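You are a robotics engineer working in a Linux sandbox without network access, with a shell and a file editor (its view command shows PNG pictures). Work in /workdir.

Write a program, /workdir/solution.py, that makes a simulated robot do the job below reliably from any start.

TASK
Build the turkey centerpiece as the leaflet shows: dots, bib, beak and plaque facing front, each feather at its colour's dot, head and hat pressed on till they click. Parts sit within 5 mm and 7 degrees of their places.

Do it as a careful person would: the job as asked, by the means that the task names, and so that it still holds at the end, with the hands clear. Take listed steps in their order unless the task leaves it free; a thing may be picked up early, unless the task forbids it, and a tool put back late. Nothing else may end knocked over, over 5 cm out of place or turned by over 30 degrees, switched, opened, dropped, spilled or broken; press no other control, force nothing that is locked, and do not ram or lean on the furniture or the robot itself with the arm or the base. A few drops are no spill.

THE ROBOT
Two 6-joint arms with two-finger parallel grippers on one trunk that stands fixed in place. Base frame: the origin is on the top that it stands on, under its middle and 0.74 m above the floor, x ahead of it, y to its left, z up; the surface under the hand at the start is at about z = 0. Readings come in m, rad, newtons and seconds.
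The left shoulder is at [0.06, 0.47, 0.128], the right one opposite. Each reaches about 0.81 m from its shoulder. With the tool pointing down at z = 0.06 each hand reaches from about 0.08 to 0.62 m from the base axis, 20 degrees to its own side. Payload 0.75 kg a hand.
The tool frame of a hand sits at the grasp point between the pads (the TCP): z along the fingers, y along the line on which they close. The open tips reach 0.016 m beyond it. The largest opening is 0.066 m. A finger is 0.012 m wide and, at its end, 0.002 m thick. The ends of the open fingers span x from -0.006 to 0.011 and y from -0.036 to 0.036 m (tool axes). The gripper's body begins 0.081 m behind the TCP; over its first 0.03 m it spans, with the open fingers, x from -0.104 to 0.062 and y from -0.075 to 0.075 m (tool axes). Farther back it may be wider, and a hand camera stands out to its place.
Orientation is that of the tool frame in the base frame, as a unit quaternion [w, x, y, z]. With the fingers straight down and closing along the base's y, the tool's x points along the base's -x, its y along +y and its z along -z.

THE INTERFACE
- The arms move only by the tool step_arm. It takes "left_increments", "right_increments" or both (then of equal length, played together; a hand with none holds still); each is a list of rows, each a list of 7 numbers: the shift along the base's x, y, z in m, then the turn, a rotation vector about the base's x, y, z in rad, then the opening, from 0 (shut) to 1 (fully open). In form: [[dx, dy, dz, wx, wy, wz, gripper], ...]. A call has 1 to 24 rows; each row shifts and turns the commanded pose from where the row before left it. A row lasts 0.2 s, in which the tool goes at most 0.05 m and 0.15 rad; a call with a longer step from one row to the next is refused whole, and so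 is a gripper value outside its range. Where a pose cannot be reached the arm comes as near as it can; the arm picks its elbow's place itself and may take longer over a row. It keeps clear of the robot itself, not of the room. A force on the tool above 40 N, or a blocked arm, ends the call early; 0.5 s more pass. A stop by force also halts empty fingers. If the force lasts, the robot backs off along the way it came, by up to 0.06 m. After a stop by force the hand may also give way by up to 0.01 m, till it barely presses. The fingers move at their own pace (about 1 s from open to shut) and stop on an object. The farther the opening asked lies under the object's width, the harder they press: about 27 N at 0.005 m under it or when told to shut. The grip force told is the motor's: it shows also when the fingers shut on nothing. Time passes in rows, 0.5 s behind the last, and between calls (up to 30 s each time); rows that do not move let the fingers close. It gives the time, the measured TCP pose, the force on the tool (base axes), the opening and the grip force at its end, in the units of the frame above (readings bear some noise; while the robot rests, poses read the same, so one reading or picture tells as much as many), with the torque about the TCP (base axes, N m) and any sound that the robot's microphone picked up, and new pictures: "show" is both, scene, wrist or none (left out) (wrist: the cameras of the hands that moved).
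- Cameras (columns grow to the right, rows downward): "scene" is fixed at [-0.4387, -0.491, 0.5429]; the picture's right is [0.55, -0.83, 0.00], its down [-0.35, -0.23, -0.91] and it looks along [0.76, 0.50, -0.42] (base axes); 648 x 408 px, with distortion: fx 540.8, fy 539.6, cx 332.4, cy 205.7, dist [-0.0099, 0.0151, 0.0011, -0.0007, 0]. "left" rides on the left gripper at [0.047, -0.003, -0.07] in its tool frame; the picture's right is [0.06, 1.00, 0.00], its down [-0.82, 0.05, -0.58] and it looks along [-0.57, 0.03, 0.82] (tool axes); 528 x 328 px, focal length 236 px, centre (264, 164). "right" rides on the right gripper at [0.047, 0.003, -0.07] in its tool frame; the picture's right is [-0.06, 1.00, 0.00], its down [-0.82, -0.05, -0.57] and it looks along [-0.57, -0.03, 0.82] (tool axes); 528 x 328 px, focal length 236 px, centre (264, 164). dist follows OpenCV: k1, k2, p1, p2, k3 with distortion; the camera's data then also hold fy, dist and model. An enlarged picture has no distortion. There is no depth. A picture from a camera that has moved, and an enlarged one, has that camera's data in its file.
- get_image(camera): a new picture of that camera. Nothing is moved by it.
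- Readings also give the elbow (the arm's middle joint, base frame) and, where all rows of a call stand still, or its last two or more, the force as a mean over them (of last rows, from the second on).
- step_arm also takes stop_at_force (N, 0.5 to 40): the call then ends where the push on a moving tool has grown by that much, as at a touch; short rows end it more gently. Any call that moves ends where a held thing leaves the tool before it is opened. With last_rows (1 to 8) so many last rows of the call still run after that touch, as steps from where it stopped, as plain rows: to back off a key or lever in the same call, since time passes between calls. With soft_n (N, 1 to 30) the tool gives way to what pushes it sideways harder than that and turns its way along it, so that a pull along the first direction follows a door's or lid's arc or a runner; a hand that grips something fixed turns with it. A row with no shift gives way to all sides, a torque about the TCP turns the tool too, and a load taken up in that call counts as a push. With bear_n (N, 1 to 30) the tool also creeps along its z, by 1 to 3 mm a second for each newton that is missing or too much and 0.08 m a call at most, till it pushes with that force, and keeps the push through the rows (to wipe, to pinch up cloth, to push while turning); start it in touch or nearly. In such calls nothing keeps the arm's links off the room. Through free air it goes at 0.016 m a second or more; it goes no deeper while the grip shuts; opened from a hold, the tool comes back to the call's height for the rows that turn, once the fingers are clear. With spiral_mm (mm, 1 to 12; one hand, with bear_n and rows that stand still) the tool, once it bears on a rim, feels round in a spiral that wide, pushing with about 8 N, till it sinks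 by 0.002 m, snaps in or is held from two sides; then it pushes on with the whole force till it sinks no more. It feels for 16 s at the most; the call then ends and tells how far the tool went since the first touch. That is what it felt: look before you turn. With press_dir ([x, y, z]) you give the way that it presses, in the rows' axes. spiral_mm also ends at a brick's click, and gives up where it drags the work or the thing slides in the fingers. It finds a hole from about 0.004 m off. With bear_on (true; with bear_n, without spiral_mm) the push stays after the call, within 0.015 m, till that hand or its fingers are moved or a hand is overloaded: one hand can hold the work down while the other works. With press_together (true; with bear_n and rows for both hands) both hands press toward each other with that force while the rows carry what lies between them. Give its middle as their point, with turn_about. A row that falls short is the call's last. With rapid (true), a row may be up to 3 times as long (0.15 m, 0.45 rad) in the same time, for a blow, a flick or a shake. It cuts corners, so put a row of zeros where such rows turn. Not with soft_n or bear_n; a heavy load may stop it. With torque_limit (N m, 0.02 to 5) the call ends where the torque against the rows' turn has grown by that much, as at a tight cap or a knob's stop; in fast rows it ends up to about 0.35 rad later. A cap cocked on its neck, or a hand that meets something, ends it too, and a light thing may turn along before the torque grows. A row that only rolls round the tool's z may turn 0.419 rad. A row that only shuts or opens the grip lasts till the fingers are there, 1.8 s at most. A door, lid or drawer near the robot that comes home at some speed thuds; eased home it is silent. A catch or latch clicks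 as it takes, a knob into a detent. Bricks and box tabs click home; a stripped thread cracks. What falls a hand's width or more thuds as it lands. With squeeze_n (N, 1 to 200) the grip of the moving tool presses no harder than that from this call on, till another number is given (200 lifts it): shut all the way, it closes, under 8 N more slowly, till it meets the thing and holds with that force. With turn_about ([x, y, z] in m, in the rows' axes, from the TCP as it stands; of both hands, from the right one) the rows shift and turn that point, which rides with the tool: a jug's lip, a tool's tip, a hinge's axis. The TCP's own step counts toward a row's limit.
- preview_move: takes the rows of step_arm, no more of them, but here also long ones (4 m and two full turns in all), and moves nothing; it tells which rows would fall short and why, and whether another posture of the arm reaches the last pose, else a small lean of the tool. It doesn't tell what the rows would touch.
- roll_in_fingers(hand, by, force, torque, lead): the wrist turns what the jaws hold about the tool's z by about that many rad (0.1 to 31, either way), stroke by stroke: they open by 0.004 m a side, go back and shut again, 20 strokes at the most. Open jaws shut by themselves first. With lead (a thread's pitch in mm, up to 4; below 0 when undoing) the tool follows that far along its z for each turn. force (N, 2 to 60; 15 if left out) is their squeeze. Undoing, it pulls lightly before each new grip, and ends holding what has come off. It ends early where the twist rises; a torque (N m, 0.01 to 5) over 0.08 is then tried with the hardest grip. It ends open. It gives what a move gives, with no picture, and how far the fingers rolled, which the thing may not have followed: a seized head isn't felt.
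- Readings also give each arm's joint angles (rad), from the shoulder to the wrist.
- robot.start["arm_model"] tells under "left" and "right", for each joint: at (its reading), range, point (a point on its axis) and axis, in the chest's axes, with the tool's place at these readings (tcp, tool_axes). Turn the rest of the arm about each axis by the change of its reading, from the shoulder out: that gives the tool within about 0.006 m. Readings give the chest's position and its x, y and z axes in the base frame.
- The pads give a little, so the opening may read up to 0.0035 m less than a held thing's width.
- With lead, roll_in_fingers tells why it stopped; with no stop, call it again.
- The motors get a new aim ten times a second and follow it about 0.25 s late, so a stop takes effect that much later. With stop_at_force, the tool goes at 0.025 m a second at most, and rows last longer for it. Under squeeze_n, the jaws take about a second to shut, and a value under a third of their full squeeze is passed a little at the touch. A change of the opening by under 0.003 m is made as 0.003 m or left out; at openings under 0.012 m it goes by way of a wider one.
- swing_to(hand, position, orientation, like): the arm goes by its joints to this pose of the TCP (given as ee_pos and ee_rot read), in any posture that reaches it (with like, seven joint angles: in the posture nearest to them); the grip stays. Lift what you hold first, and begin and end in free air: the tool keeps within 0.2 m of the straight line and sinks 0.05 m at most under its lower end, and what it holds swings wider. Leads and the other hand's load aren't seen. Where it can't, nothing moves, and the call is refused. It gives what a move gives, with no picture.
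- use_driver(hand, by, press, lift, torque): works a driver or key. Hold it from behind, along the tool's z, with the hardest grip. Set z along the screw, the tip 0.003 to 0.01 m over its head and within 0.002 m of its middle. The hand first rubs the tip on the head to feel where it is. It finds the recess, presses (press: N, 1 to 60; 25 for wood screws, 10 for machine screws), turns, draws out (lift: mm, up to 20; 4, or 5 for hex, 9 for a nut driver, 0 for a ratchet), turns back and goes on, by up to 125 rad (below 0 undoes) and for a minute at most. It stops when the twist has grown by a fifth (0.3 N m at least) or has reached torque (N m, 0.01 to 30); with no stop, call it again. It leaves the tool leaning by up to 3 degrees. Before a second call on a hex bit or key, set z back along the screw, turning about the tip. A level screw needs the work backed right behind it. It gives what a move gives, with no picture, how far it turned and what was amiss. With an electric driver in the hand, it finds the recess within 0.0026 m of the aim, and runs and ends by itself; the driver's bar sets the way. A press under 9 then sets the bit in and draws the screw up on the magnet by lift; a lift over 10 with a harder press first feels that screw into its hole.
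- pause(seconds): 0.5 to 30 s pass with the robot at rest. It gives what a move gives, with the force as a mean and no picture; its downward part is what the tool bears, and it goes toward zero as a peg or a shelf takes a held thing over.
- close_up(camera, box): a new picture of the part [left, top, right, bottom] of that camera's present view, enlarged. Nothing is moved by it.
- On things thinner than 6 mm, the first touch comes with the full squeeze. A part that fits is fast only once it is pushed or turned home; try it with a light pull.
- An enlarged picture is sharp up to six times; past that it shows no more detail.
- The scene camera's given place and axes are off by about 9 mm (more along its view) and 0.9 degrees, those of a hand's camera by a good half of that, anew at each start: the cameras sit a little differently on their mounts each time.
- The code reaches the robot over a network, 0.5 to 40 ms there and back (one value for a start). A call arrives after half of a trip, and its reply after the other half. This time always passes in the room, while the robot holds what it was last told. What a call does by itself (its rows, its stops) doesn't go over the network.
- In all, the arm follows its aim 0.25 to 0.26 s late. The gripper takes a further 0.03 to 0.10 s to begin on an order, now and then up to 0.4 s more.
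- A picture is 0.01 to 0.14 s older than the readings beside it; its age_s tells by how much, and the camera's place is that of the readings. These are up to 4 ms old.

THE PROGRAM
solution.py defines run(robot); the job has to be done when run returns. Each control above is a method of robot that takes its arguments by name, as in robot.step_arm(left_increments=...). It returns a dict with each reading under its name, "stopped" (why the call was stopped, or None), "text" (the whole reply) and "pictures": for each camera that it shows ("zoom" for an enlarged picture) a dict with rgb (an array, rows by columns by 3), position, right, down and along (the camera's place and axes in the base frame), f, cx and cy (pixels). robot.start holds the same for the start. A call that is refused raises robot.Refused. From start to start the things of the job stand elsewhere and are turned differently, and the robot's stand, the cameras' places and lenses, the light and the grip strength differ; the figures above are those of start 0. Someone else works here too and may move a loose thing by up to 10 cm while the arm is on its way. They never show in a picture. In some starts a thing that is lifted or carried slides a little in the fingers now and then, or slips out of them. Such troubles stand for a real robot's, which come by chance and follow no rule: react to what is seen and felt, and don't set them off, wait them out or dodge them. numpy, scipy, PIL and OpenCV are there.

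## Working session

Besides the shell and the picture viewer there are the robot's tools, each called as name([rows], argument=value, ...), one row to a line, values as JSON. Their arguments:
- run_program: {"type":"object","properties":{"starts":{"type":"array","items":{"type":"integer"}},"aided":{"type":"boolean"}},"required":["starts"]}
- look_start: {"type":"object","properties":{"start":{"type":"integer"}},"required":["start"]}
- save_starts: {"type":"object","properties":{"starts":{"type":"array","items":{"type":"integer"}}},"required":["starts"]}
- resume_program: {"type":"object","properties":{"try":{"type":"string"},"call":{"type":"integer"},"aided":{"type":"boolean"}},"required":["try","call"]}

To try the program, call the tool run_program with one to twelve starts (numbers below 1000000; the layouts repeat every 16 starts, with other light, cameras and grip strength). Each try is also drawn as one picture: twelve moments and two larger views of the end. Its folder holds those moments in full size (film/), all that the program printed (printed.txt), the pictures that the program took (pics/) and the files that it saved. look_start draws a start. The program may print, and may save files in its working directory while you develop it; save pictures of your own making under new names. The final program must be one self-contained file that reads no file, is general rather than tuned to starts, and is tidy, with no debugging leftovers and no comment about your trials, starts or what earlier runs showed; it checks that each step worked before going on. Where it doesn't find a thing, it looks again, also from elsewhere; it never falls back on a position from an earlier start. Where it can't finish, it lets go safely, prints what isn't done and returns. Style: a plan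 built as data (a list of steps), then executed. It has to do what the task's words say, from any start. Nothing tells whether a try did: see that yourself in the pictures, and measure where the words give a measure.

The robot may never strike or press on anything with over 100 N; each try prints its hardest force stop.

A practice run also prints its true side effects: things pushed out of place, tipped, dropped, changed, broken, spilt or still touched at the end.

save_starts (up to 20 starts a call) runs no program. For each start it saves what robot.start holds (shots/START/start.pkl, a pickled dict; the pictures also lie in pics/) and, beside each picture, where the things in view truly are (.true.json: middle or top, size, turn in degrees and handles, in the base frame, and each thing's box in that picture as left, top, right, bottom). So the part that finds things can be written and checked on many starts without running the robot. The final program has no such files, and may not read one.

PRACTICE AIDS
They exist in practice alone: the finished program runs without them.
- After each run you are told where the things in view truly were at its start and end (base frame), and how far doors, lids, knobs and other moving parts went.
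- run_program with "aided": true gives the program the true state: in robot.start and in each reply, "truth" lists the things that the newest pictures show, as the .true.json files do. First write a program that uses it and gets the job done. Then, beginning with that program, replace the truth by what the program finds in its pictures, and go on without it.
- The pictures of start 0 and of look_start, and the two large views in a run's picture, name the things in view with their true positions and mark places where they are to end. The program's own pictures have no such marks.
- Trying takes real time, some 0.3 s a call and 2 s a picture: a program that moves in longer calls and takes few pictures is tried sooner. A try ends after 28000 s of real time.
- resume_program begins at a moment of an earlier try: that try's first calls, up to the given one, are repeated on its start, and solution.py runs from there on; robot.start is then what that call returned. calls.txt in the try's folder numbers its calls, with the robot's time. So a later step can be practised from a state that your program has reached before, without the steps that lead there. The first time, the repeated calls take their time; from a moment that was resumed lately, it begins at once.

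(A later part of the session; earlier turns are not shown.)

```bash
cd /workdir && cat src/76_seating.py src/77_pressing.py src/78_plinth.py
```

```text
# ---------------------------------------------------------------- putting a held part into its seat

@dataclass
class Seat:
    """A part's pose on its base, how deep it goes in, and in how many turns it looks the same.
    foot gives the half sizes of a sharp-edged foot; a part without one has a lead-in of its own."""
    part: str
    base: str
    pose: np.ndarray
    depth: float
    turns: int = 1
    foot: tuple = ()
    clicks: bool = False

    def goals(self, room):
        return [room.things[self.base].pose @ self.pose @ turn(EZ, 2 * np.pi * k / self.turns) for k in range(self.turns)]

    def nearest_goal(self, room):
        return min(self.goals(room), key=lambda goal: apart(goal, room.things[self.part].pose)[1])

    def miss(self, room):
        """The step from the seat to the part, in the seat's axes."""
        return offset(np.eye(4), inverse(self.nearest_goal(room)) @ room.things[self.part].pose)

    def holds(self, room):
        """Whether the part is all the way in the seat, and straight."""
        miss = self.miss(room)
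        angles = miss[3:5] if self.turns > 2 else miss[3:]
        return np.linalg.norm(miss[:2]) < 4.5 * MM and miss[2] < 3.5 * MM and np.linalg.norm(angles) < 6.5 * DEG

    def bears(self, room):
        """Whether the part is in the seat, or, if it has yet to click, rests on its peg."""
        miss = self.miss(room)
        on_peg = np.linalg.norm(miss[:2]) < 4 * MM and miss[2] < self.depth + 2 * MM and np.linalg.norm(miss[3:5]) < 15 * DEG
        return room.things[self.part].base is room.things[self.base] and (on_peg if self.clicks else self.holds(room))


def entry(seat, signs):
    """A part's poses, seen from its seat: those that lead up to the rim, and those within it.
    A sharp foot dips one corner in, slantwise, finds the two walls there, and then comes upright."""
    if not seat.foot:
        inside = seat.depth - (3 if seat.clicks else 7) * MM
        return [shift(z=seat.depth + height * MM) for height in (12, 8, 4)], [shift(z=inside)]
    foot = np.array(seat.foot) * MM
    lean, press = np.minimum(np.arcsin(2 * MM / foot + 0.028), 15 * DEG), 1.2 * MM + foot / 60
    tilted = turn(EY, signs[0] * lean[0]) @ turn(EX, -signs[1] * lean[1]) @ shift(*(-foot * signs))
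    poses = [shift(*(signs * (foot + np.minimum(-foot * np.sin(lean) - height, press))), seat.depth + height) @ tilted
             for height in np.array([11, 7, 3, -5.5]) * MM]
    return poses[:3], [poses[3], shift(*(signs * press), seat.depth - 5.5 * MM), shift(*(signs * press), 1 * MM)]


def track_plinth(room, arm, doubt=4 * MM):
    """Follows the plinth, which slides a little when a part is pushed into it. Tells whether it was seen."""
    plinth = room.things["plinth"]
    view = room.look(arm, carry(plinth.pose, plinth.shape.points), 15 + doubt / MM)
    cov = shaky(view, plinth.pose, 1 * MM, 0.3 * DEG) + spread([doubt, doubt, 0], [0, 0, doubt / 0.11])
    found = room.sight(view, plinth, cov)
    if found.support > 0.45:
        plinth.put(level(nudge(plinth.pose, cov @ np.linalg.solve(cov + found.noise, offset(plinth.pose, found.pose)))))
    return found.support > 0.45


class Seating:
    """One arm fits the part that it holds into a slot while the other watches."""

    def __init__(self, room, arm, seat, goal):
        self.room, self.arm, self.watcher, self.seat = room, arm, arm.partner, seat
        self.part, self.base = room.things[seat.part], room.things[seat.base]
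        self.local = inverse(self.base.pose) @ goal
        self.hover = self.above = self.within = self.posts = None

    @property
    def goal(self):
        return self.base.pose @ self.local

    @property
    def miss(self):
        """Where the part is, seen from its seat."""
        return (inverse(self.goal) @ self.part.pose)[:3, 3]

    def tool_for(self, pose):
        return self.goal @ pose @ inverse(self.part.local)

    def draw_near(self):
        """Chooses the way into the seat and the places to watch from, and brings the part over the seat."""
        room, arm, seat = self.room, self.arm, self.seat
        corners = itertools.product((-1, 1), repeat=2) if seat.foot else [(1, 1)]
        ways = [entry(seat, np.array(signs)) for signs in corners]
        options = [(arm, arm.hold, [self.tool_for(pose) for pose in above + within], above, within)
                   for above, within in ways]
        tools, self.above, self.within = (best_of(room, self.part, options) or options[0])[2:]
        self.hover = self.above.pop(0)
        self.posts = watch_posts(room, arm, self.base, self.goal @ self.hover,
                                 [tools[0], tools[3], *way_in(self.tool_for(np.eye(4)))])
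        room.go(arm, arm.reach(self.tool_for(shift(z=8 * MM) @ self.hover)))
        arm.glide(self.tool_for(self.hover))

    def line_up(self, slide, twist, pivot):
        """Measures the part against its base from two sides and from the hand that holds it, given how far
        it may have slid, twisted and pivoted between the pads. Tells whether it was seen well enough."""
        to_part = lever(self.part.pose[:3, 3] - self.arm.pose[:3, 3])
        cov = spread(slide, twist) + to_part @ spread(0, [0, pivot, 0], self.arm.pose[:3, :3]) @ to_part.T
        gauge = Gauge(self.room, self.part, self.base, cov)
        for post in sorted(self.posts, key=lambda joints: travel(joints, self.watcher.joints)):
            self.room.peer(self.watcher, post)
            gauge.look(self.watcher)
        gauge.look(self.arm)
        return gauge.doubt < 1.5 * MM

    def insert(self):
        """Leads the part past the rim and pushes it down; tells whether it got there."""
        for pose in self.above:
            self.arm.glide(self.tool_for(pose))
        for pose in self.within:
            self.arm.glide(self.tool_for(pose), 2.5 * MM, touching=True)
        for beyond in (2, 5, 8) if self.miss[2] < self.seat.depth - 3 * MM else ():
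            aside = np.clip(self.miss[:2], -2.5 * MM, 2.5 * MM)
            self.arm.glide(self.tool_for(shift(*aside, -beyond * MM)), 2.5 * MM, touching=True)
            if self.miss[2] < 1.5 * MM:
                break
        return self.miss[2] < 3.5 * MM and np.linalg.norm(self.miss[:2]) < 6 * MM

    def back_off(self):
        way_out = self.goal[:3, 2] * (self.hover[2, 3] - self.miss[2])
        self.arm.glide(shift(*way_out) @ self.arm.pose, 4 * MM, touching=True)
        self.arm.glide(self.tool_for(self.hover))
        track_plinth(self.room, self.watcher)

    def fit_part(self):
        self.draw_near()
        for failures in range(3):
            if not self.arm.grips:
                raise Setback(f"the {self.part.name} has slipped out of the fingers")
            if self.line_up(3 * MM, (5 if self.seat.clicks else 2) * DEG, (4 if failures else 2) * DEG):
                if self.insert():
                    return
                self.back_off()
            elif not track_plinth(self.room, self.watcher, 10 * MM):
                self.room.things["plinth"].forget()
                raise Setback("the plinth is not where it was")
        raise Setback(f"the {self.part.name} does not go into its place")


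class PegSeating(Seating):
    """The same for a part that goes on a peg, as far as a light push takes it."""

    def sight_base(self, pose):
        view = self.room.look(self.watcher, carry(pose, self.base.shape.points), 20)
        cov = shaky(view, pose, 0.5 * MM, 0.2 * DEG) + spread([1 * MM, 1 * MM, 4 * MM], 1 * DEG)
        return self.room.sight(view, self.base, cov, pose)

    def base_follows(self):
        """Gives the part a tug too short to pull its base out of the plinth, and tells whether that rises too."""
        self.room.peer(self.watcher, self.posts[-1])
        before = self.sight_base(self.base.pose)
        self.arm.glide(shift(z=6 * MM) @ self.arm.pose, 2.5 * MM, touching=True)
        after = self.sight_base(before.pose)
        sight_line = unit(self.base.middle - (self.watcher.pose @ self.watcher.mount)[:3, 3])
        upward = EZ - sight_line[2] * sight_line
        rise = (carry(after.pose, self.base.shape.centre) - carry(before.pose, self.base.shape.centre)) @ upward
        return rise / upward[2] > 1.5 * MM and after.support > max(0.5, before.support - 0.1)

    def insert(self):
        arm, depth, clicks = self.arm, self.seat.depth, self.room.line.clicks
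        arm.glide(self.tool_for(shift(z=depth + 6 * MM)))
        arm.settle(self.tool_for(shift(z=depth + 2.5 * MM)), tries=6)
        inside = self.tool_for(self.within[0])
        for push in (1, 3, 6):
            arm.glide(inside, 2.5 * MM, touching=True, push=push)
        arm.follow([arm.joints], touching=True, push=1)
        if self.room.line.clicks > clicks or self.miss[2] < depth - 3.5 * MM:
            return True
        self.line_up(1.5 * MM, 2 * DEG, 2 * DEG)
        if self.miss[2] + 0.4 * np.linalg.norm(self.miss[:2]) < depth + 0.3 * MM:
            return True
        caught = self.base_follows()
        if caught:
            arm.glide(inside, 2.5 * MM, touching=True, push=6)
            arm.follow([arm.joints], touching=True, push=1)
        return caught


def examine(room, seat, arm=None, enough=None):
    """Measures a part that stands free against its base, from ever new sides, till it is seen to be right.
    The first look is from where the given arm is."""
    part, base = room.things[seat.part], room.things[seat.base]
    gauge, tried = Gauge(room, part, base, spread(2.5 * MM, np.array([3, 3, 10 if seat.clicks else 3]) * DEG)), []
    for _ in range(5):
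        gauge.look(arm or go_and_see(room, part, part.pose, tried, (30, 42, 55), bool(part.shape.tells)))
        arm, sure = None, gauge.looks and (seat.turns > 2 or gauge.cov[5, 5] < (2.5 * DEG) ** 2)
        if gauge.looks > 2 or sure and (enough or seat.holds)(room):
            break
    if not gauge.looks:
        part.forget()
        raise Setback(f"the {part.name} is gone from its place")


def mount(room, seat):
    """Carries a part to its seat, fits it, lets go, and makes sure that it sits there."""
    part, base = room.things[seat.part], room.things[seat.base]
    if seat.bears(room):
        return
    arm, goal = pick_up(room, part, seat.goals(room), seat.depth)
    clicks = room.line.clicks
    seating = (PegSeating if seat.clicks else Seating)(room, arm, seat, goal)
    seating.fit_part()
    let_go(arm, base)
    part.put(seating.goal @ shift(z=min(seating.miss[2], 6 * MM) * seat.clicks), base)
    part.clicked = room.line.clicks > clicks
    track_plinth(room, arm.partner)
    examine(room, seat, arm.partner, seat.bears)
    if not seat.bears(room):
        raise Setback(f"the {part.name} does not sit right")
    if not seat.clicks:
        part.put(seat.nearest_goal(room), base)


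# ---------------------------------------------------------------- pressing a part on till it clicks

def upright_hold(room, part, grips):
    """The arm and the grip with which to press on a part from straight above."""
    options = [(arm, replace(grip, fault=30 * grip.fault), way_in(part.pose @ grip.pose))
               for arm in room.arms for grip in grips]
    option = best_of(room, part, options)
    if option is None:
        raise Setback(f"no hand can press on the {part.name}")
    return option[:2]


def bear_down(room, arm, tool):
    """Pushes down at a tool pose, ever harder, till something clicks; tells whether it did."""
    clicks = room.line.clicks
    for push in range(4, 37, 4):
        arm.follow([arm.reach(tool)], touching=True, push=push)
        if room.line.clicks > clicks or np.linalg.norm(offset(tool, arm.pose)[:2]) > 6 * MM:
            break
    arm.follow([arm.joints], touching=True)
    return room.line.clicks > clicks


def turn_straight(room, seat, arm, grip, press):
    """Takes hold of a part that is on its peg, sets it straight, and if need be presses it home."""
    part, height = room.things[seat.part], seat.miss(room)[2]
    take(room, arm, part, grip)
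    try:
        miss = seat.miss(room)
        arm.glide(part.pose @ nudge(np.eye(4), np.r_[0, 0, 0, -miss[3:]]) @ grip.pose, touching=True)
        part.clicked = part.clicked or press and bear_down(room, arm, shift(z=-height) @ arm.pose)
    finally:
        let_go(arm, room.things[seat.base])
    part.put(seat.nearest_goal(room) @ shift(z=0 if part.clicked else height), part.base)


def press_head(room, seat):
    """Turns the head by its cheeks till the beak is to the front, and presses it home by its peg."""
    head = room.things[seat.part]

    def straight(_):
        return np.linalg.norm(seat.miss(room)[3:]) < 4 * DEG

    mount(room, seat)
    for rounds in range(5):
        if head.clicked and seat.holds(room) and (straight(room) or rounds > 2):
            return
        if abs(seat.miss(room)[5]) > 3 * DEG and (head.clicked or rounds < 2):
            option = best_of(room, head, [(arm, grip, way_in(head.pose @ grip.pose))
                                          for arm in room.arms for grip in GRIPS["head"]])
        else:
            option = None
        hold = option[:2] if option else upright_hold(room, head, pinches((0, 0, 39), 5, ALL_ROUND, 10, 2.3))
        turn_straight(room, seat, *hold, press=not option)
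        examine(room, seat, enough=straight)
        head.clicked = head.clicked or not option and seat.miss(room)[2] < 1.5 * MM
    raise Setback("the head does not click home with its beak to the front")


def press_hat(room, seat):
    """Presses on the hat's crown with shut fingers."""
    hat, crown = room.things[seat.part], room.things[seat.part].shape.points[:, 2].max()
    mount(room, seat)
    if not (hat.clicked and seat.holds(room)):
        arm, grip = upright_hold(room, hat, pinches((0, 0, crown / MM), -16, ALL_ROUND, 10, -1))
        approach(room, arm, hat, grip.pose, 0)
        arm.settle(shift(z=3 * MM) @ hat.pose @ grip.pose)
        hat.clicked = bear_down(room, arm, shift(z=-2 * MM) @ hat.pose @ grip.pose) or hat.clicked
        draw_back(arm)
        examine(room, seat)
        hat.clicked = hat.clicked or room.setbacks > 0 and seat.miss(room)[2] < 0.7 * MM
    if not (hat.clicked and seat.holds(room)):
        raise Setback("the hat does not click home")


# ---------------------------------------------------------------- turning the plinth to where it can be worked on

def rim_of(thing):
    """Points all round the sides of a block."""
    corners = oblong(*thing.shape.points[:, :2].max(0) / MM, z=20)
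    return np.vstack([np.linspace(a, b, 40) for a, b in zip(corners, np.roll(corners, -1, 0))])


def workable(room, pose, seats):
    """Whether every part could be brought into its seat if the plinth stood at this pose."""
    kept = {thing: (thing.base, thing.local) for thing in room.things.values()}
    room.things["plinth"].put(pose)
    try:
        for seat in seats:
            part, goals = room.things[seat.part], seat.goals(room)
            start = part.pose if part.kind == "feather" else goals[0]
            if not best_of(room, part, ways_to_carry(room, part, start, goals, seat.depth)):
                return False
            part.put(goals[0], room.things[seat.base])
        return True
    finally:
        for thing, (base, local) in kept.items():
            thing.base, thing.local = base, local


def work_places(room):
    """Free poses for the plinth, the handiest first: its back to the left arm, and near to both arms."""
    plinth, shoulder = room.things["plinth"], room.arms[0].shoulder[:2, 3]
    obstacles, rim = Obstacles(room.standing([plinth])), rim_of(plinth)
    places = itertools.product(np.arange(0.42, 0.58, 0.01), np.arange(-77, -46, 2), np.arange(-10, 11, 5))

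    def awkwardness(place):
        distance, azimuth, angle = place
        return max(distance - 0.49, 0.3 * (0.49 - distance)) + (0.08 * abs(azimuth + 59) + 0.11 * abs(angle)) * DEG

    for distance, azimuth, angle in sorted(places, key=awkwardness):
        pose = shift(*(shoulder + distance * bearing(azimuth * DEG, 0)[:2])) @ turn(EZ, (azimuth + 90 + angle) * DEG)
        if obstacles.gap(carry(pose, rim)) > 12 * MM:
            yield pose


def slide_path(room, thing, goal):
    """Poses along a clear way over the table from the thing's place to the goal, or None."""
    obstacles, start, rim = Obstacles(room.standing([thing])), level(thing.pose), rim_of(thing)
    ends = np.array([[*pose[:2, 3], heading(pose)] for pose in (start, goal)])
    ends[1, 2] = ends[0, 2] + offset(start, goal)[5]
    wanted = min(11 * MM, obstacles.gap(carry(start, rim)) - 1 * MM)
    for boldness in np.linspace(0.2 * min(room.setbacks, 1), 1, 600):
        stops = np.array([ends[0], *ends + room.random.normal(size=(2, 3)) * [0.06, 0.06, 0.3] * boldness, ends[1]])
        if boldness > 0.5 and room.random.random() < 0.5:
            stops[2:, 2] -= 2 * np.pi * np.sign(ends[1, 2] - ends[0, 2])
        path = [shift(x, y) @ turn(EZ, yaw) for a, b in zip(stops, stops[1:])
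                for x, y, yaw in np.linspace(a, b, int(np.linalg.norm((b - a) * [1, 1, 0.13]) / (8 * MM)) + 2)[1:]]
        if all(obstacles.gap(carry(pose, rim)) > wanted for pose in room.random.permutation(path)):
            return path
    return None


def slide(room, thing, path):
    """Slides a thing along as much of the path as one hold allows."""
    obstacles = Obstacles(room.standing([thing]))

    def stretch(arm, grip):
        postures = []
        for tool in [stand_off(thing.pose @ grip.pose)] + [pose @ grip.pose for pose in path]:
            joints = arm.joints_for(tool, 0.06)
            if joints is None or arm.margins(joints, obstacles, grip.gape)[0] < 6 * MM:
                break
            if postures and abs(joints - postures[-1]).max() > 1 or arm.joints_for(stand_off(tool), 0.03) is None:
                break
            postures.append(joints)
        return postures[1:]

    holds = [(arm, grip, stretch(arm, grip)) for arm in room.arms for grip in GRIPS[thing.kind]]
    arm, grip, postures = max(holds, key=lambda hold: len(hold[2]) * (1 - hold[1].fault / 3 + room.whim() / 3))
    if not postures:
        raise Setback(f"no hand can slide the {thing.name}")
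    take(room, arm, thing, grip)
    try:
        arm.follow(np.array(postures), touching=True)
        end = path[len(postures) - 1]
        miss = offset(level(thing.pose), end)
        arm.glide(nudge(end, miss) @ grip.pose, touching=True)
    finally:
        let_go(arm)
        thing.put(level(thing.pose))


def place_plinth(room, seats):
    """Slides the plinth, stretch by stretch, till all of its seats are within reach."""
    plinth = room.things["plinth"]
    places = (pose for pose in itertools.islice(work_places(room), 120) if workable(room, pose, seats))
    ways = ((pose, slide_path(room, plinth, pose)) for pose in itertools.islice(places, 10))
    goal, path = next((way for way in ways if way[1]), (None, None))
    for _ in range(6):
        if path is None:
            break
        distance, angle = apart(plinth.pose, goal)
        if distance < 16 * MM and angle < 7 * DEG and workable(room, plinth.pose, seats):
            return
        slide(room, plinth, path)
        track_plinth(room, go_and_see(room, plinth, plinth.pose, []), 10 * MM)
        path = slide_path(room, plinth, goal)
    raise Setback("the plinth cannot be brought to a place where it can be worked on")
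```

```bash
cd /workdir && cat src/50_arm.py src/60_room.py
```

```text
# ---------------------------------------------------------------- one arm

UPPER_LENGTH, FORE_LENGTH, HAND_LENGTH = 0.30585, 0.3, 0.1997
WIDE_OPEN = 66 * MM
ROOMY = 18 * MM
JOINT_LIMITS = np.array([[-2.2, -1.2, 0.0, -2.9, 0.25, -2.95], [2.2, 1.36, 2.6, 2.9, 2.13, 2.95]])
# How far a joint trails its command: by friction, by more friction under load, and by the load itself.
JOINT_SLACK, LOAD_SLACK, LOAD_DROOP = 0.001 * np.array([[3.6, 2.4, 6, 1.6, 1.6, 3.6], [0, 11.6, 3.3, 14, 0, 0],
                                                        [0, 23, 21, 100, 60, 0]])
JOINT_GIVE = 1 / np.array([100, 230, 230, 50, 90, 10])
JOINT_REACH = np.array([0.5, 0.55, 0.45, 0.2, 0.25, 0.12])
# How far off the readings may be: joint zeros, the arm's base, the camera on its mount.
FLAW_SIZES = np.r_[np.array([0.7, 0.7, 0.7, 2, 2, 2]) * DEG, [3 * MM] * 3, [0.4 * DEG] * 3,
                   [5 * MM] * 3, [0.5 * DEG] * 3]


class Setback(Exception):
    """Something did not go as planned; the step that was under way may be tried afresh."""


class Line:
    """Passes calls on to the robot, and counts the clicks that its microphone picks up."""

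    def __init__(self, robot):
        self.robot, self.start, self.clicks = robot, robot.start, 0

    def call(self, control, **arguments):
        try:
            reply = getattr(self.robot, control)(**arguments)
        except self.robot.Refused as refusal:
            raise Setback(f"{control} was refused: {refusal}") from refusal
        self.clicks += any(sound in str(reply.get("heard")) for sound in ("snap", "click"))
        return reply


def link_poses(joints):
    """Poses of upper arm, forearm and tool, seen from the shoulder."""
    upper = turn(EZ, joints[0]) @ turn(EY, joints[1])
    fore = upper @ shift(z=UPPER_LENGTH) @ turn(EY, joints[2]) @ turn(EZ, joints[3])
    tool = fore @ shift(z=FORE_LENGTH) @ turn(EY, joints[4]) @ turn(EZ, joints[5]) @ shift(z=HAND_LENGTH)
    return upper, fore, tool


def vertical_levers(joints):
    """Each joint's levers for upright forces: at the fingertips, and summed over the links that it bears."""
    upper, fore, tool = link_poses(joints)
    hinges = np.array([0 * EZ] * 2 + [fore[:3, 3]] * 2 + [carry(fore, FORE_LENGTH * EZ)] * 2)
    axes = np.array([EZ, upper[:3, 1], upper[:3, 1], fore[:3, 2], fore[:3, 1], tool[:3, 2]])
    places = carry(tool, [3 * MM, 0, 12 * MM]), carry(tool, [-0.01, 0, -0.12]), carry(fore, 0.15 * EZ), carry(upper, 0.2 * EZ)
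    tip, hand, forearm, upper_arm = ((np.cross(place - hinges, EZ) * axes).sum(1) for place in places)
    return tip, hand + forearm * [0, 1, 1, 0, 0, 0] + upper_arm * [0, 1, 0, 0, 0, 0]


def joint_angles(tool):
    """The elbow-up joint angles for a tool pose seen from the shoulder; a straight elbow if it is too far."""
    wrist = tool[:3, 3] - HAND_LENGTH * tool[:3, 2]
    bend = (wrist @ wrist - UPPER_LENGTH ** 2 - FORE_LENGTH ** 2) / (2 * UPPER_LENGTH * FORE_LENGTH)
    waist, elbow = np.arctan2(wrist[1], wrist[0]), np.arccos(np.clip(bend, -1, 1))
    shoulder = (np.arctan2(np.hypot(*wrist[:2]), wrist[2])
                - np.arctan2(FORE_LENGTH * np.sin(elbow), UPPER_LENGTH + FORE_LENGTH * np.cos(elbow)))
    rest = (turn(EZ, waist) @ turn(EY, shoulder + elbow)).T @ tool
    return np.array([waist, shoulder, elbow, np.arctan2(rest[1, 2], rest[0, 2]),
                     np.arccos(np.clip(rest[2, 2], -1, 1)), np.arctan2(rest[2, 1], -rest[2, 0])])


def leeway(joints):
    """How far the joints are from their limits, the elbow from stretching,
    the hand from folding onto the forearm, and the wrist from coming over the shoulder."""
    stretching = max(joints[2] - 0.4, 0.2 * (joints[2] - 0.4))
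    folding = 2.1 - 0.35 * (abs(joints[5]) - 1.5) - joints[4]
    overhead = np.sin(joints[1]) + np.sin(joints[1] + joints[2]) - 0.25
    return min((joints - JOINT_LIMITS[0]).min(), (JOINT_LIMITS[1] - joints).min(), stretching, folding, overhead)


def travel(joints, other):
    """A rough measure, in metres, of how far the arm moves between two postures."""
    return np.linalg.norm((other - joints) * JOINT_REACH, axis=-1)


def sweep(joints, other, spacing):
    return np.linspace(joints, other, int(travel(joints, other) / spacing) + 2)[1:]


class Arm:
    def __init__(self, line, side):
        self.line, self.side, self.partner = line, side, None
        start = line.start
        self.shoulder = shift(*np.add(start["chest position"], start["arm_model"][side]["point"][1]))
        self.read(start)
        picture = start["pictures"][side]
        axes = Rotation.from_matrix(np.c_[picture["right"], picture["down"], picture["along"]]).as_matrix()
        self.given_mount = inverse(self.shoulder @ link_poses(self.joints)[2]) @ frame(axes, picture["position"])
        self.set_flaws(np.zeros(len(FLAW_SIZES)))
        self.aim, self.sag = self.joints, np.zeros(6)
        self.grip = min(self.opening / WIDE_OPEN, 1.0)
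        self.rest = np.array([0.25 * np.sign(self.shoulder[1, 3]), -0.2, 1.45, 0, 1.5, 0])
        self.gains = None
        self.held = self.hold = None

    def set_flaws(self, flaws):
        self.flaws, self.zeros = flaws, flaws[:6]
        self.base, self.mount = nudge(self.shoulder, flaws[6:12]), nudge(self.given_mount, flaws[12:])

    def read(self, reply):
        w, x, y, z = reply[f"{self.side}_ee_rot"]
        tool = frame(Rotation.from_quat([x, y, z, w]).as_matrix(), reply[f"{self.side}_ee_pos"])
        self.joints = joint_angles(inverse(self.shoulder) @ tool)
        self.opening = reply[f"{self.side}_opening"]

    def take_command(self):
        """Gives the robot a known pose to count the later steps from; the hand must be in free air."""
        self.aim = self.joints + LOAD_DROOP * vertical_levers(self.joints)[1]
        tool = self.shoulder @ link_poses(self.aim)[2]
        orientation = np.roll(Rotation.from_matrix(tool[:3, :3]).as_quat(), 1).tolist()
        self.read(self.line.call("swing_to", hand=self.side, position=tool[:3, 3].tolist(), orientation=orientation))
        self.sag = np.zeros(6)

    def tool_at(self, joints):
        return self.base @ link_poses(joints + self.zeros)[2]

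    @property
    def pose(self):
        return self.tool_at(self.joints)

    @property
    def grips(self):
        """Whether the fingers stand as far apart as the hold needs."""
        return max(self.hold.width - 5 * MM, 0.4 * self.hold.width) < self.opening < self.hold.width + 3 * MM

    def joints_for(self, pose, spare=0.0):
        """The readings at which the tool truly has this pose, or None if it is out of reach."""
        joints = joint_angles(inverse(self.base) @ pose) - self.zeros
        return joints if leeway(joints) > spare else None

    def reach(self, pose):
        joints = self.joints_for(pose, -0.04)
        if joints is None:
            raise Setback(f"the {self.side} arm cannot reach that far")
        return joints

    def parts(self, joints=None, opening=None):
        """The arm's hand, forearm and upper arm as (shape, pose)."""
        upper, fore, tool = self.base @ link_poses((self.joints if joints is None else joints) + self.zeros)
        hand = hand_shape(round(self.opening if opening is None else opening, 4))
        return [(hand, tool), (FOREARM, fore), (UPPER_ARM, upper)]

    def margins(self, joints, obstacles, opening):
        """How near the arm and what it holds come to the obstacles in a posture, and how low they reach."""
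        upper, fore, tool = self.base @ link_poses(joints + self.zeros)
        hand = [PALM.skin, *finger_points(FINGER.skin, opening)]
        if self.held:
            hand.append(carry(self.held.local, self.held.shape.skin))
        points = np.r_[carry(tool, np.vstack(hand)), carry(fore, FOREARM.skin)]
        return obstacles.gap(np.r_[points, carry(upper, UPPER_ARM.skin)]), points[:, 2].min()

    def is_clear(self, joints, obstacles, floor):
        gap, lowest = self.margins(joints, obstacles, WIDE_OPEN)
        return gap > ROOMY and lowest > floor

    def send(self, aims):
        """Commands a list of postures as rows of tool steps."""
        rows = []
        for aim in aims:
            step = offset(link_poses(self.aim)[2], link_poses(aim)[2])
            count = int(max(np.linalg.norm(step[:3]) / 0.048, np.linalg.norm(step[3:]) / 0.145)) + 1
            rows += [[*map(float, step / count), float(self.grip)]] * count
            self.aim = aim
        for first in range(0, len(rows), 24):
            reply = self.line.call("step_arm", **{f"{self.side}_increments": rows[first:first + 24]})
            self.read(reply)
            self.partner.read(reply)
            if reply["stopped"] or "out of reach" in reply["text"]:
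                self.aim, self.sag = self.joints, np.zeros(6)
                raise Setback(f"the {self.side} arm was stopped: {reply['stopped'] or 'out of reach'}")

    def follow(self, path, touching=False, push=0.0):
        """Moves through postures, ready to press straight down with push newtons on what it meets.
        Each joint is led by its slack, which is given back at the end."""
        stops = np.array([self.joints, *path, path[-1], path[-1]])
        steps = np.diff(stops[:-2], axis=0)
        ways = np.sign([steps[0], *steps, steps[-1], 0 * steps[-1]]) * (abs(steps).sum(0) > 0.0007)
        tips, loads = np.swapaxes([vertical_levers(joints) for joints in stops], 0, 1)
        lead = ways * (JOINT_SLACK + LOAD_SLACK * abs(loads)) + LOAD_DROOP * loads - JOINT_GIVE * tips * push
        self.send(stops + lead + self.sag)
        if not touching:
            if travel(self.joints, path[-1]) > 35 * MM:
                raise Setback(f"the {self.side} arm did not get to where it was sent")
            self.sag = self.sag + (path[-1] - self.joints) / 2

    def glide(self, pose, spacing=8 * MM, **options):
        """Moves the tool straight to a pose."""
        self.follow(np.array([self.reach(stop) for stop in between(self.pose, pose, spacing)]), **options)

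    def settle(self, pose, within=1 * MM, tries=5):
        for _ in range(tries):
            distance, angle = apart(self.pose, pose)
            if max(distance, 0.1 * angle) < within:
                break
            self.glide(pose)

    def open_to(self, opening):
        if self.grip != min(opening / WIDE_OPEN, 1.0):
            self.grip = min(opening / WIDE_OPEN, 1.0)
            self.send([self.aim] * 3)


# ---------------------------------------------------------------- what is where, and how to get there

TALLEST_THING = 0.27
TALLEST_PART = 0.135
TABLE_COLOUR = np.array([0.47, 0.53, 0.57])


class Thing:
    """Something on the table. It may ride on a base: another thing, or the arm that holds it."""

    def __init__(self, name, shape):
        self.name, self.kind, self.shape = name, name.split()[-1], shape
        self.base = self.local = self.last_seen = self.home = None
        self.clicked = False

    @property
    def known(self):
        return self.local is not None and (not isinstance(self.base, Thing) or self.base.known)

    @property
    def pose(self):
        return self.local if self.base is None else self.base.pose @ self.local

    @property
    def middle(self):
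        return carry(self.pose, self.shape.centre)

    def put(self, pose, base=None):
        self.base, self.local = base, pose if base is None else inverse(base.pose) @ pose

    def forget(self):
        self.last_seen = self.pose if self.known else self.last_seen
        self.base = self.local = None

    def rides_on(self, other):
        return self is other or isinstance(self.base, Thing) and self.base.rides_on(other)


class Room:
    def __init__(self, robot):
        self.line = Line(robot)
        self.arms = [Arm(self.line, "left"), Arm(self.line, "right")]
        self.arms[0].partner, self.arms[1].partner = self.arms[::-1]
        shapes = {"plinth": plinth_shape(), "leaflet": leaflet_shape(), "holder": holder_shape(),
                  "fan": fan_shape(), "body": body_shape(), "plaque": plaque_shape(), "head": head_shape(),
                  "hat": hat_shape(), **{f"{colour} feather": feather_shape(colour) for colour in COLOURS}}
        self.things = {name: Thing(name, shape) for name, shape in shapes.items()}
        self.random = np.random.default_rng(0)
        self.camera_doubt, self.setbacks = 3 * DEG, 0

    @property
    def floor(self):
        """The height above which nothing unknown can stand."""
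        return TALLEST_PART if self.things["plinth"].known and self.things["leaflet"].known else TALLEST_THING

    @property
    def free_arms(self):
        return [arm for arm in self.arms if not arm.held]

    def whim(self):
        """A random term for a merit, so that other choices are made once a step has failed."""
        return 0.15 * min(self.setbacks, 2) * self.random.normal()

    def load_of(self, thing):
        """The thing and all that rides on it."""
        return [other for other in self.things.values() if other.rides_on(thing)]

    def standing(self, without=()):
        """The robot's fixed parts and the known things, as (shape, pose)."""
        fixed = [(POLE, np.eye(4))] + [(ARM_BASE, shift(*arm.shoulder[:2, 3])) for arm in self.arms]
        return fixed + [(thing.shape, thing.pose) for thing in self.things.values()
                        if thing.known and thing not in without]

    def scenery(self, without=()):
        return self.standing(without) + self.arms[0].parts() + self.arms[1].parts()

    def obstacles(self, arm, without=()):
        return Obstacles(self.standing([arm.held, *without]) + arm.partner.parts())

    def route(self, arm, goal):
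        """Postures to pass through on a clear way to the goal, or None. It keeps high where it can."""
        obstacles, ends = self.obstacles(arm), np.array([arm.joints, goal])

        def clear(joints):
            wanted = (end_margins + np.outer(travel(ends, joints), [0.15, 0.3])).min(0)
            wanted = np.minimum(wanted, [ROOMY, self.floor]) - [1.5 * MM, 10 * MM]
            return leeway(joints) > least_leeway and np.all(arm.margins(joints, obstacles, arm.opening) > wanted)

        def free(joints, other):
            return all(map(clear, self.random.permutation(sweep(joints, other, 10 * MM))))

        end_margins = np.array([arm.margins(joints, obstacles, arm.opening) for joints in ends])
        least_leeway = min(0.02, *map(leeway, ends)) - 0.02
        trees, stop = ([[ends[0]]], [[goal]]), ends[0]
        for count in range(3000 if end_margins[1, 0] > 0 else 0):
            mine, theirs = trees[count % 2], trees[1 - count % 2]
            way = mine[int(len(mine) * self.random.random() ** 0.5)]
            if count:
                stride = self.random.normal(size=6) * [0.4, 0.4, 0.5, 0.4, 0.5, 0.3] - [0, 0.5, 0, 0, 0, 0]
                stop = way[-1] + stride * self.random.uniform(0.2, 1) ** 2
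                if leeway(stop) < 0.02 or not free(way[-1], stop):
                    continue
                mine.append(way + [stop])
            nearest = min(theirs, key=lambda other: travel(other[-1], stop))
            if free(stop, nearest[-1]):
                return shortened((mine[-1] + nearest[::-1])[::-1 if count % 2 else 1], free)
        return None

    def go(self, arm, goal):
        """Takes the arm to a posture through free air; the other arm makes way if it has to."""
        stops = self.route(arm, goal)
        if stops is None:
            self.drive(arm.partner, self.route(arm.partner, arm.partner.rest) or [arm.partner.joints])
            stops = self.route(arm, goal)
        if stops is None:
            raise Setback(f"there is no clear way for the {arm.side} arm")
        self.drive(arm, stops)

    def drive(self, arm, stops):
        legs = [[*sweep(a, b, 28 * MM), b] for a, b in zip(stops, stops[1:])]
        if travel(stops[0], stops[-1]) > 3 * MM:
            arm.follow(np.vstack(legs)[:-1])

    def peer(self, arm, goal):
        """Takes an empty hand to a posture to look from, and spreads its fingers out of the view."""
        self.go(arm, goal)
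        arm.open_to(WIDE_OPEN)

    def rise(self, arm):
        """Lifts the hand above everything on the table by the shoulder alone."""
        joints = arm.joints
        while arm.tool_at(joints)[2, 3] < TALLEST_THING + 0.05 and joints[1] > JOINT_LIMITS[0, 1]:
            joints = joints - [0, 0.02, 0, 0, 0, 0]
        with suppress(Setback):
            self.drive(arm, [arm.joints, joints])
        arm.take_command()

    def park(self, arm):
        if travel(arm.joints, arm.rest) > 15 * MM:
            self.go(arm, arm.rest)

    def viewpoints(self, arm, target, distances, elevations):
        """Postures in which the arm's camera looks at the target from these distances and elevations."""
        found, to_tool = [], inverse(arm.mount)
        for distance, elevation, azimuth in itertools.product(distances, elevations, range(0, 360, 20)):
            away = bearing(azimuth * DEG, elevation * DEG)
            camera = pointing(-away, EZ, target + distance * away)
            found += [arm.joints_for(camera @ turn(EZ, roll * DEG) @ to_tool, 0.08) for roll in range(0, 360, 45)]
        return [joints for joints in found if joints is not None]

    def clear_postures(self, arm, postures, also=(), floor=None):
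        """Those of the postures that leave room to all that stands, one by one."""
        obstacles = Obstacles(self.standing() + list(also))
        return (joints for joints in postures if arm.is_clear(joints, obstacles, floor or self.floor))

    def bare_view(self, arm, joints=None):
        """The arm's whole view with no picture in it, for working out what it would show."""
        parts = arm.parts() if joints is None else arm.parts(joints, WIDE_OPEN)
        return View(self.line.start["pictures"][arm.side], parts[0][1] @ arm.mount, arms=parts + arm.partner.parts())

    def look(self, arm, points=None, margin=8):
        """A new picture from the arm's camera, enlarged about the points if they are given."""
        whole = self.bare_view(arm)
        if points is None:
            picture = self.line.call("get_image", camera=arm.side)["pictures"][arm.side]
        else:
            pixels = np.clip(whole.project(points)[0], 0, whole.size)
            size = np.clip((np.ptp(pixels, axis=0) + 2 * margin) / whole.size, 1 / 5, 1).max() * whole.size
            corner = np.clip((pixels.max(0) + pixels.min(0) - size) / 2, 0, whole.size - size)
            region = [int(edge) for edge in (*corner, *(corner + size))]
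            picture = self.line.call("close_up", camera=arm.side, box=region)["pictures"]["zoom"]
        if arm.gains is None:
            arm.gains = self.white_balance(View(picture, whole.camera))
        return View(picture, whole.camera, arm.gains, whole.arms)

    def white_balance(self, view):
        """The gains that give the table top, the bluest thing below the camera, its own colour."""
        pixels = pixel_grid(view, 4).reshape(-1, 2)
        bare = np.isinf(trace(view, pixels, self.scenery())[0]) & on_table(view.table_points(pixels, 0))
        colours = view.colours(pixels[bare][None], 1.5)[0]
        blueness = colours[:, 2] / (colours[:, 0] + 0.05)
        low, high = np.percentile(blueness, [60, 90])
        return TABLE_COLOUR / np.median(colours[(blueness >= low) & (blueness <= high)], axis=0)

    def sight(self, view, thing, cov, pose=None):
        """Fits a thing to a view. The head's outline doesn't show how it is turned, so its beak is sought first."""
        pose, others = thing.pose if pose is None else pose, self.scenery([thing])
        found = fit(view, thing.shape, pose, cov, others)
        if thing.kind != "head":
            return found
        turned, sure = face_front(view, thing.shape, found.pose, others, 90)
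        if sure:
            faced = fit(view, thing.shape, pose @ inverse(found.pose) @ turned,
                        cov + spread(0, [0, 0, 4 * DEG], pose[:3, :3]), others)
            if faced.support > found.support + (0.04 if apart(turned, found.pose)[1] > 35 * DEG else -0.04):
                return faced
        return replace(found, noise=found.noise + spread(0, [0, 0, 30 * DEG], pose[:3, :3]))


def shortened(stops, free):
    """The way without those stops that can be passed by."""
    kept, at = [stops[0]], 0
    while at < len(stops) - 1:
        at = next((far for far in range(len(stops) - 1, at + 1, -1) if free(stops[at], stops[far])), at + 1)
        kept.append(stops[at])
    return kept


def on_table(points):
    """Whether points lie over the part of the table that the arms work on."""
    return (points[..., 0] > -0.02) & (points[..., 0] < 0.75) & (abs(points[..., 1]) < 0.66)
```

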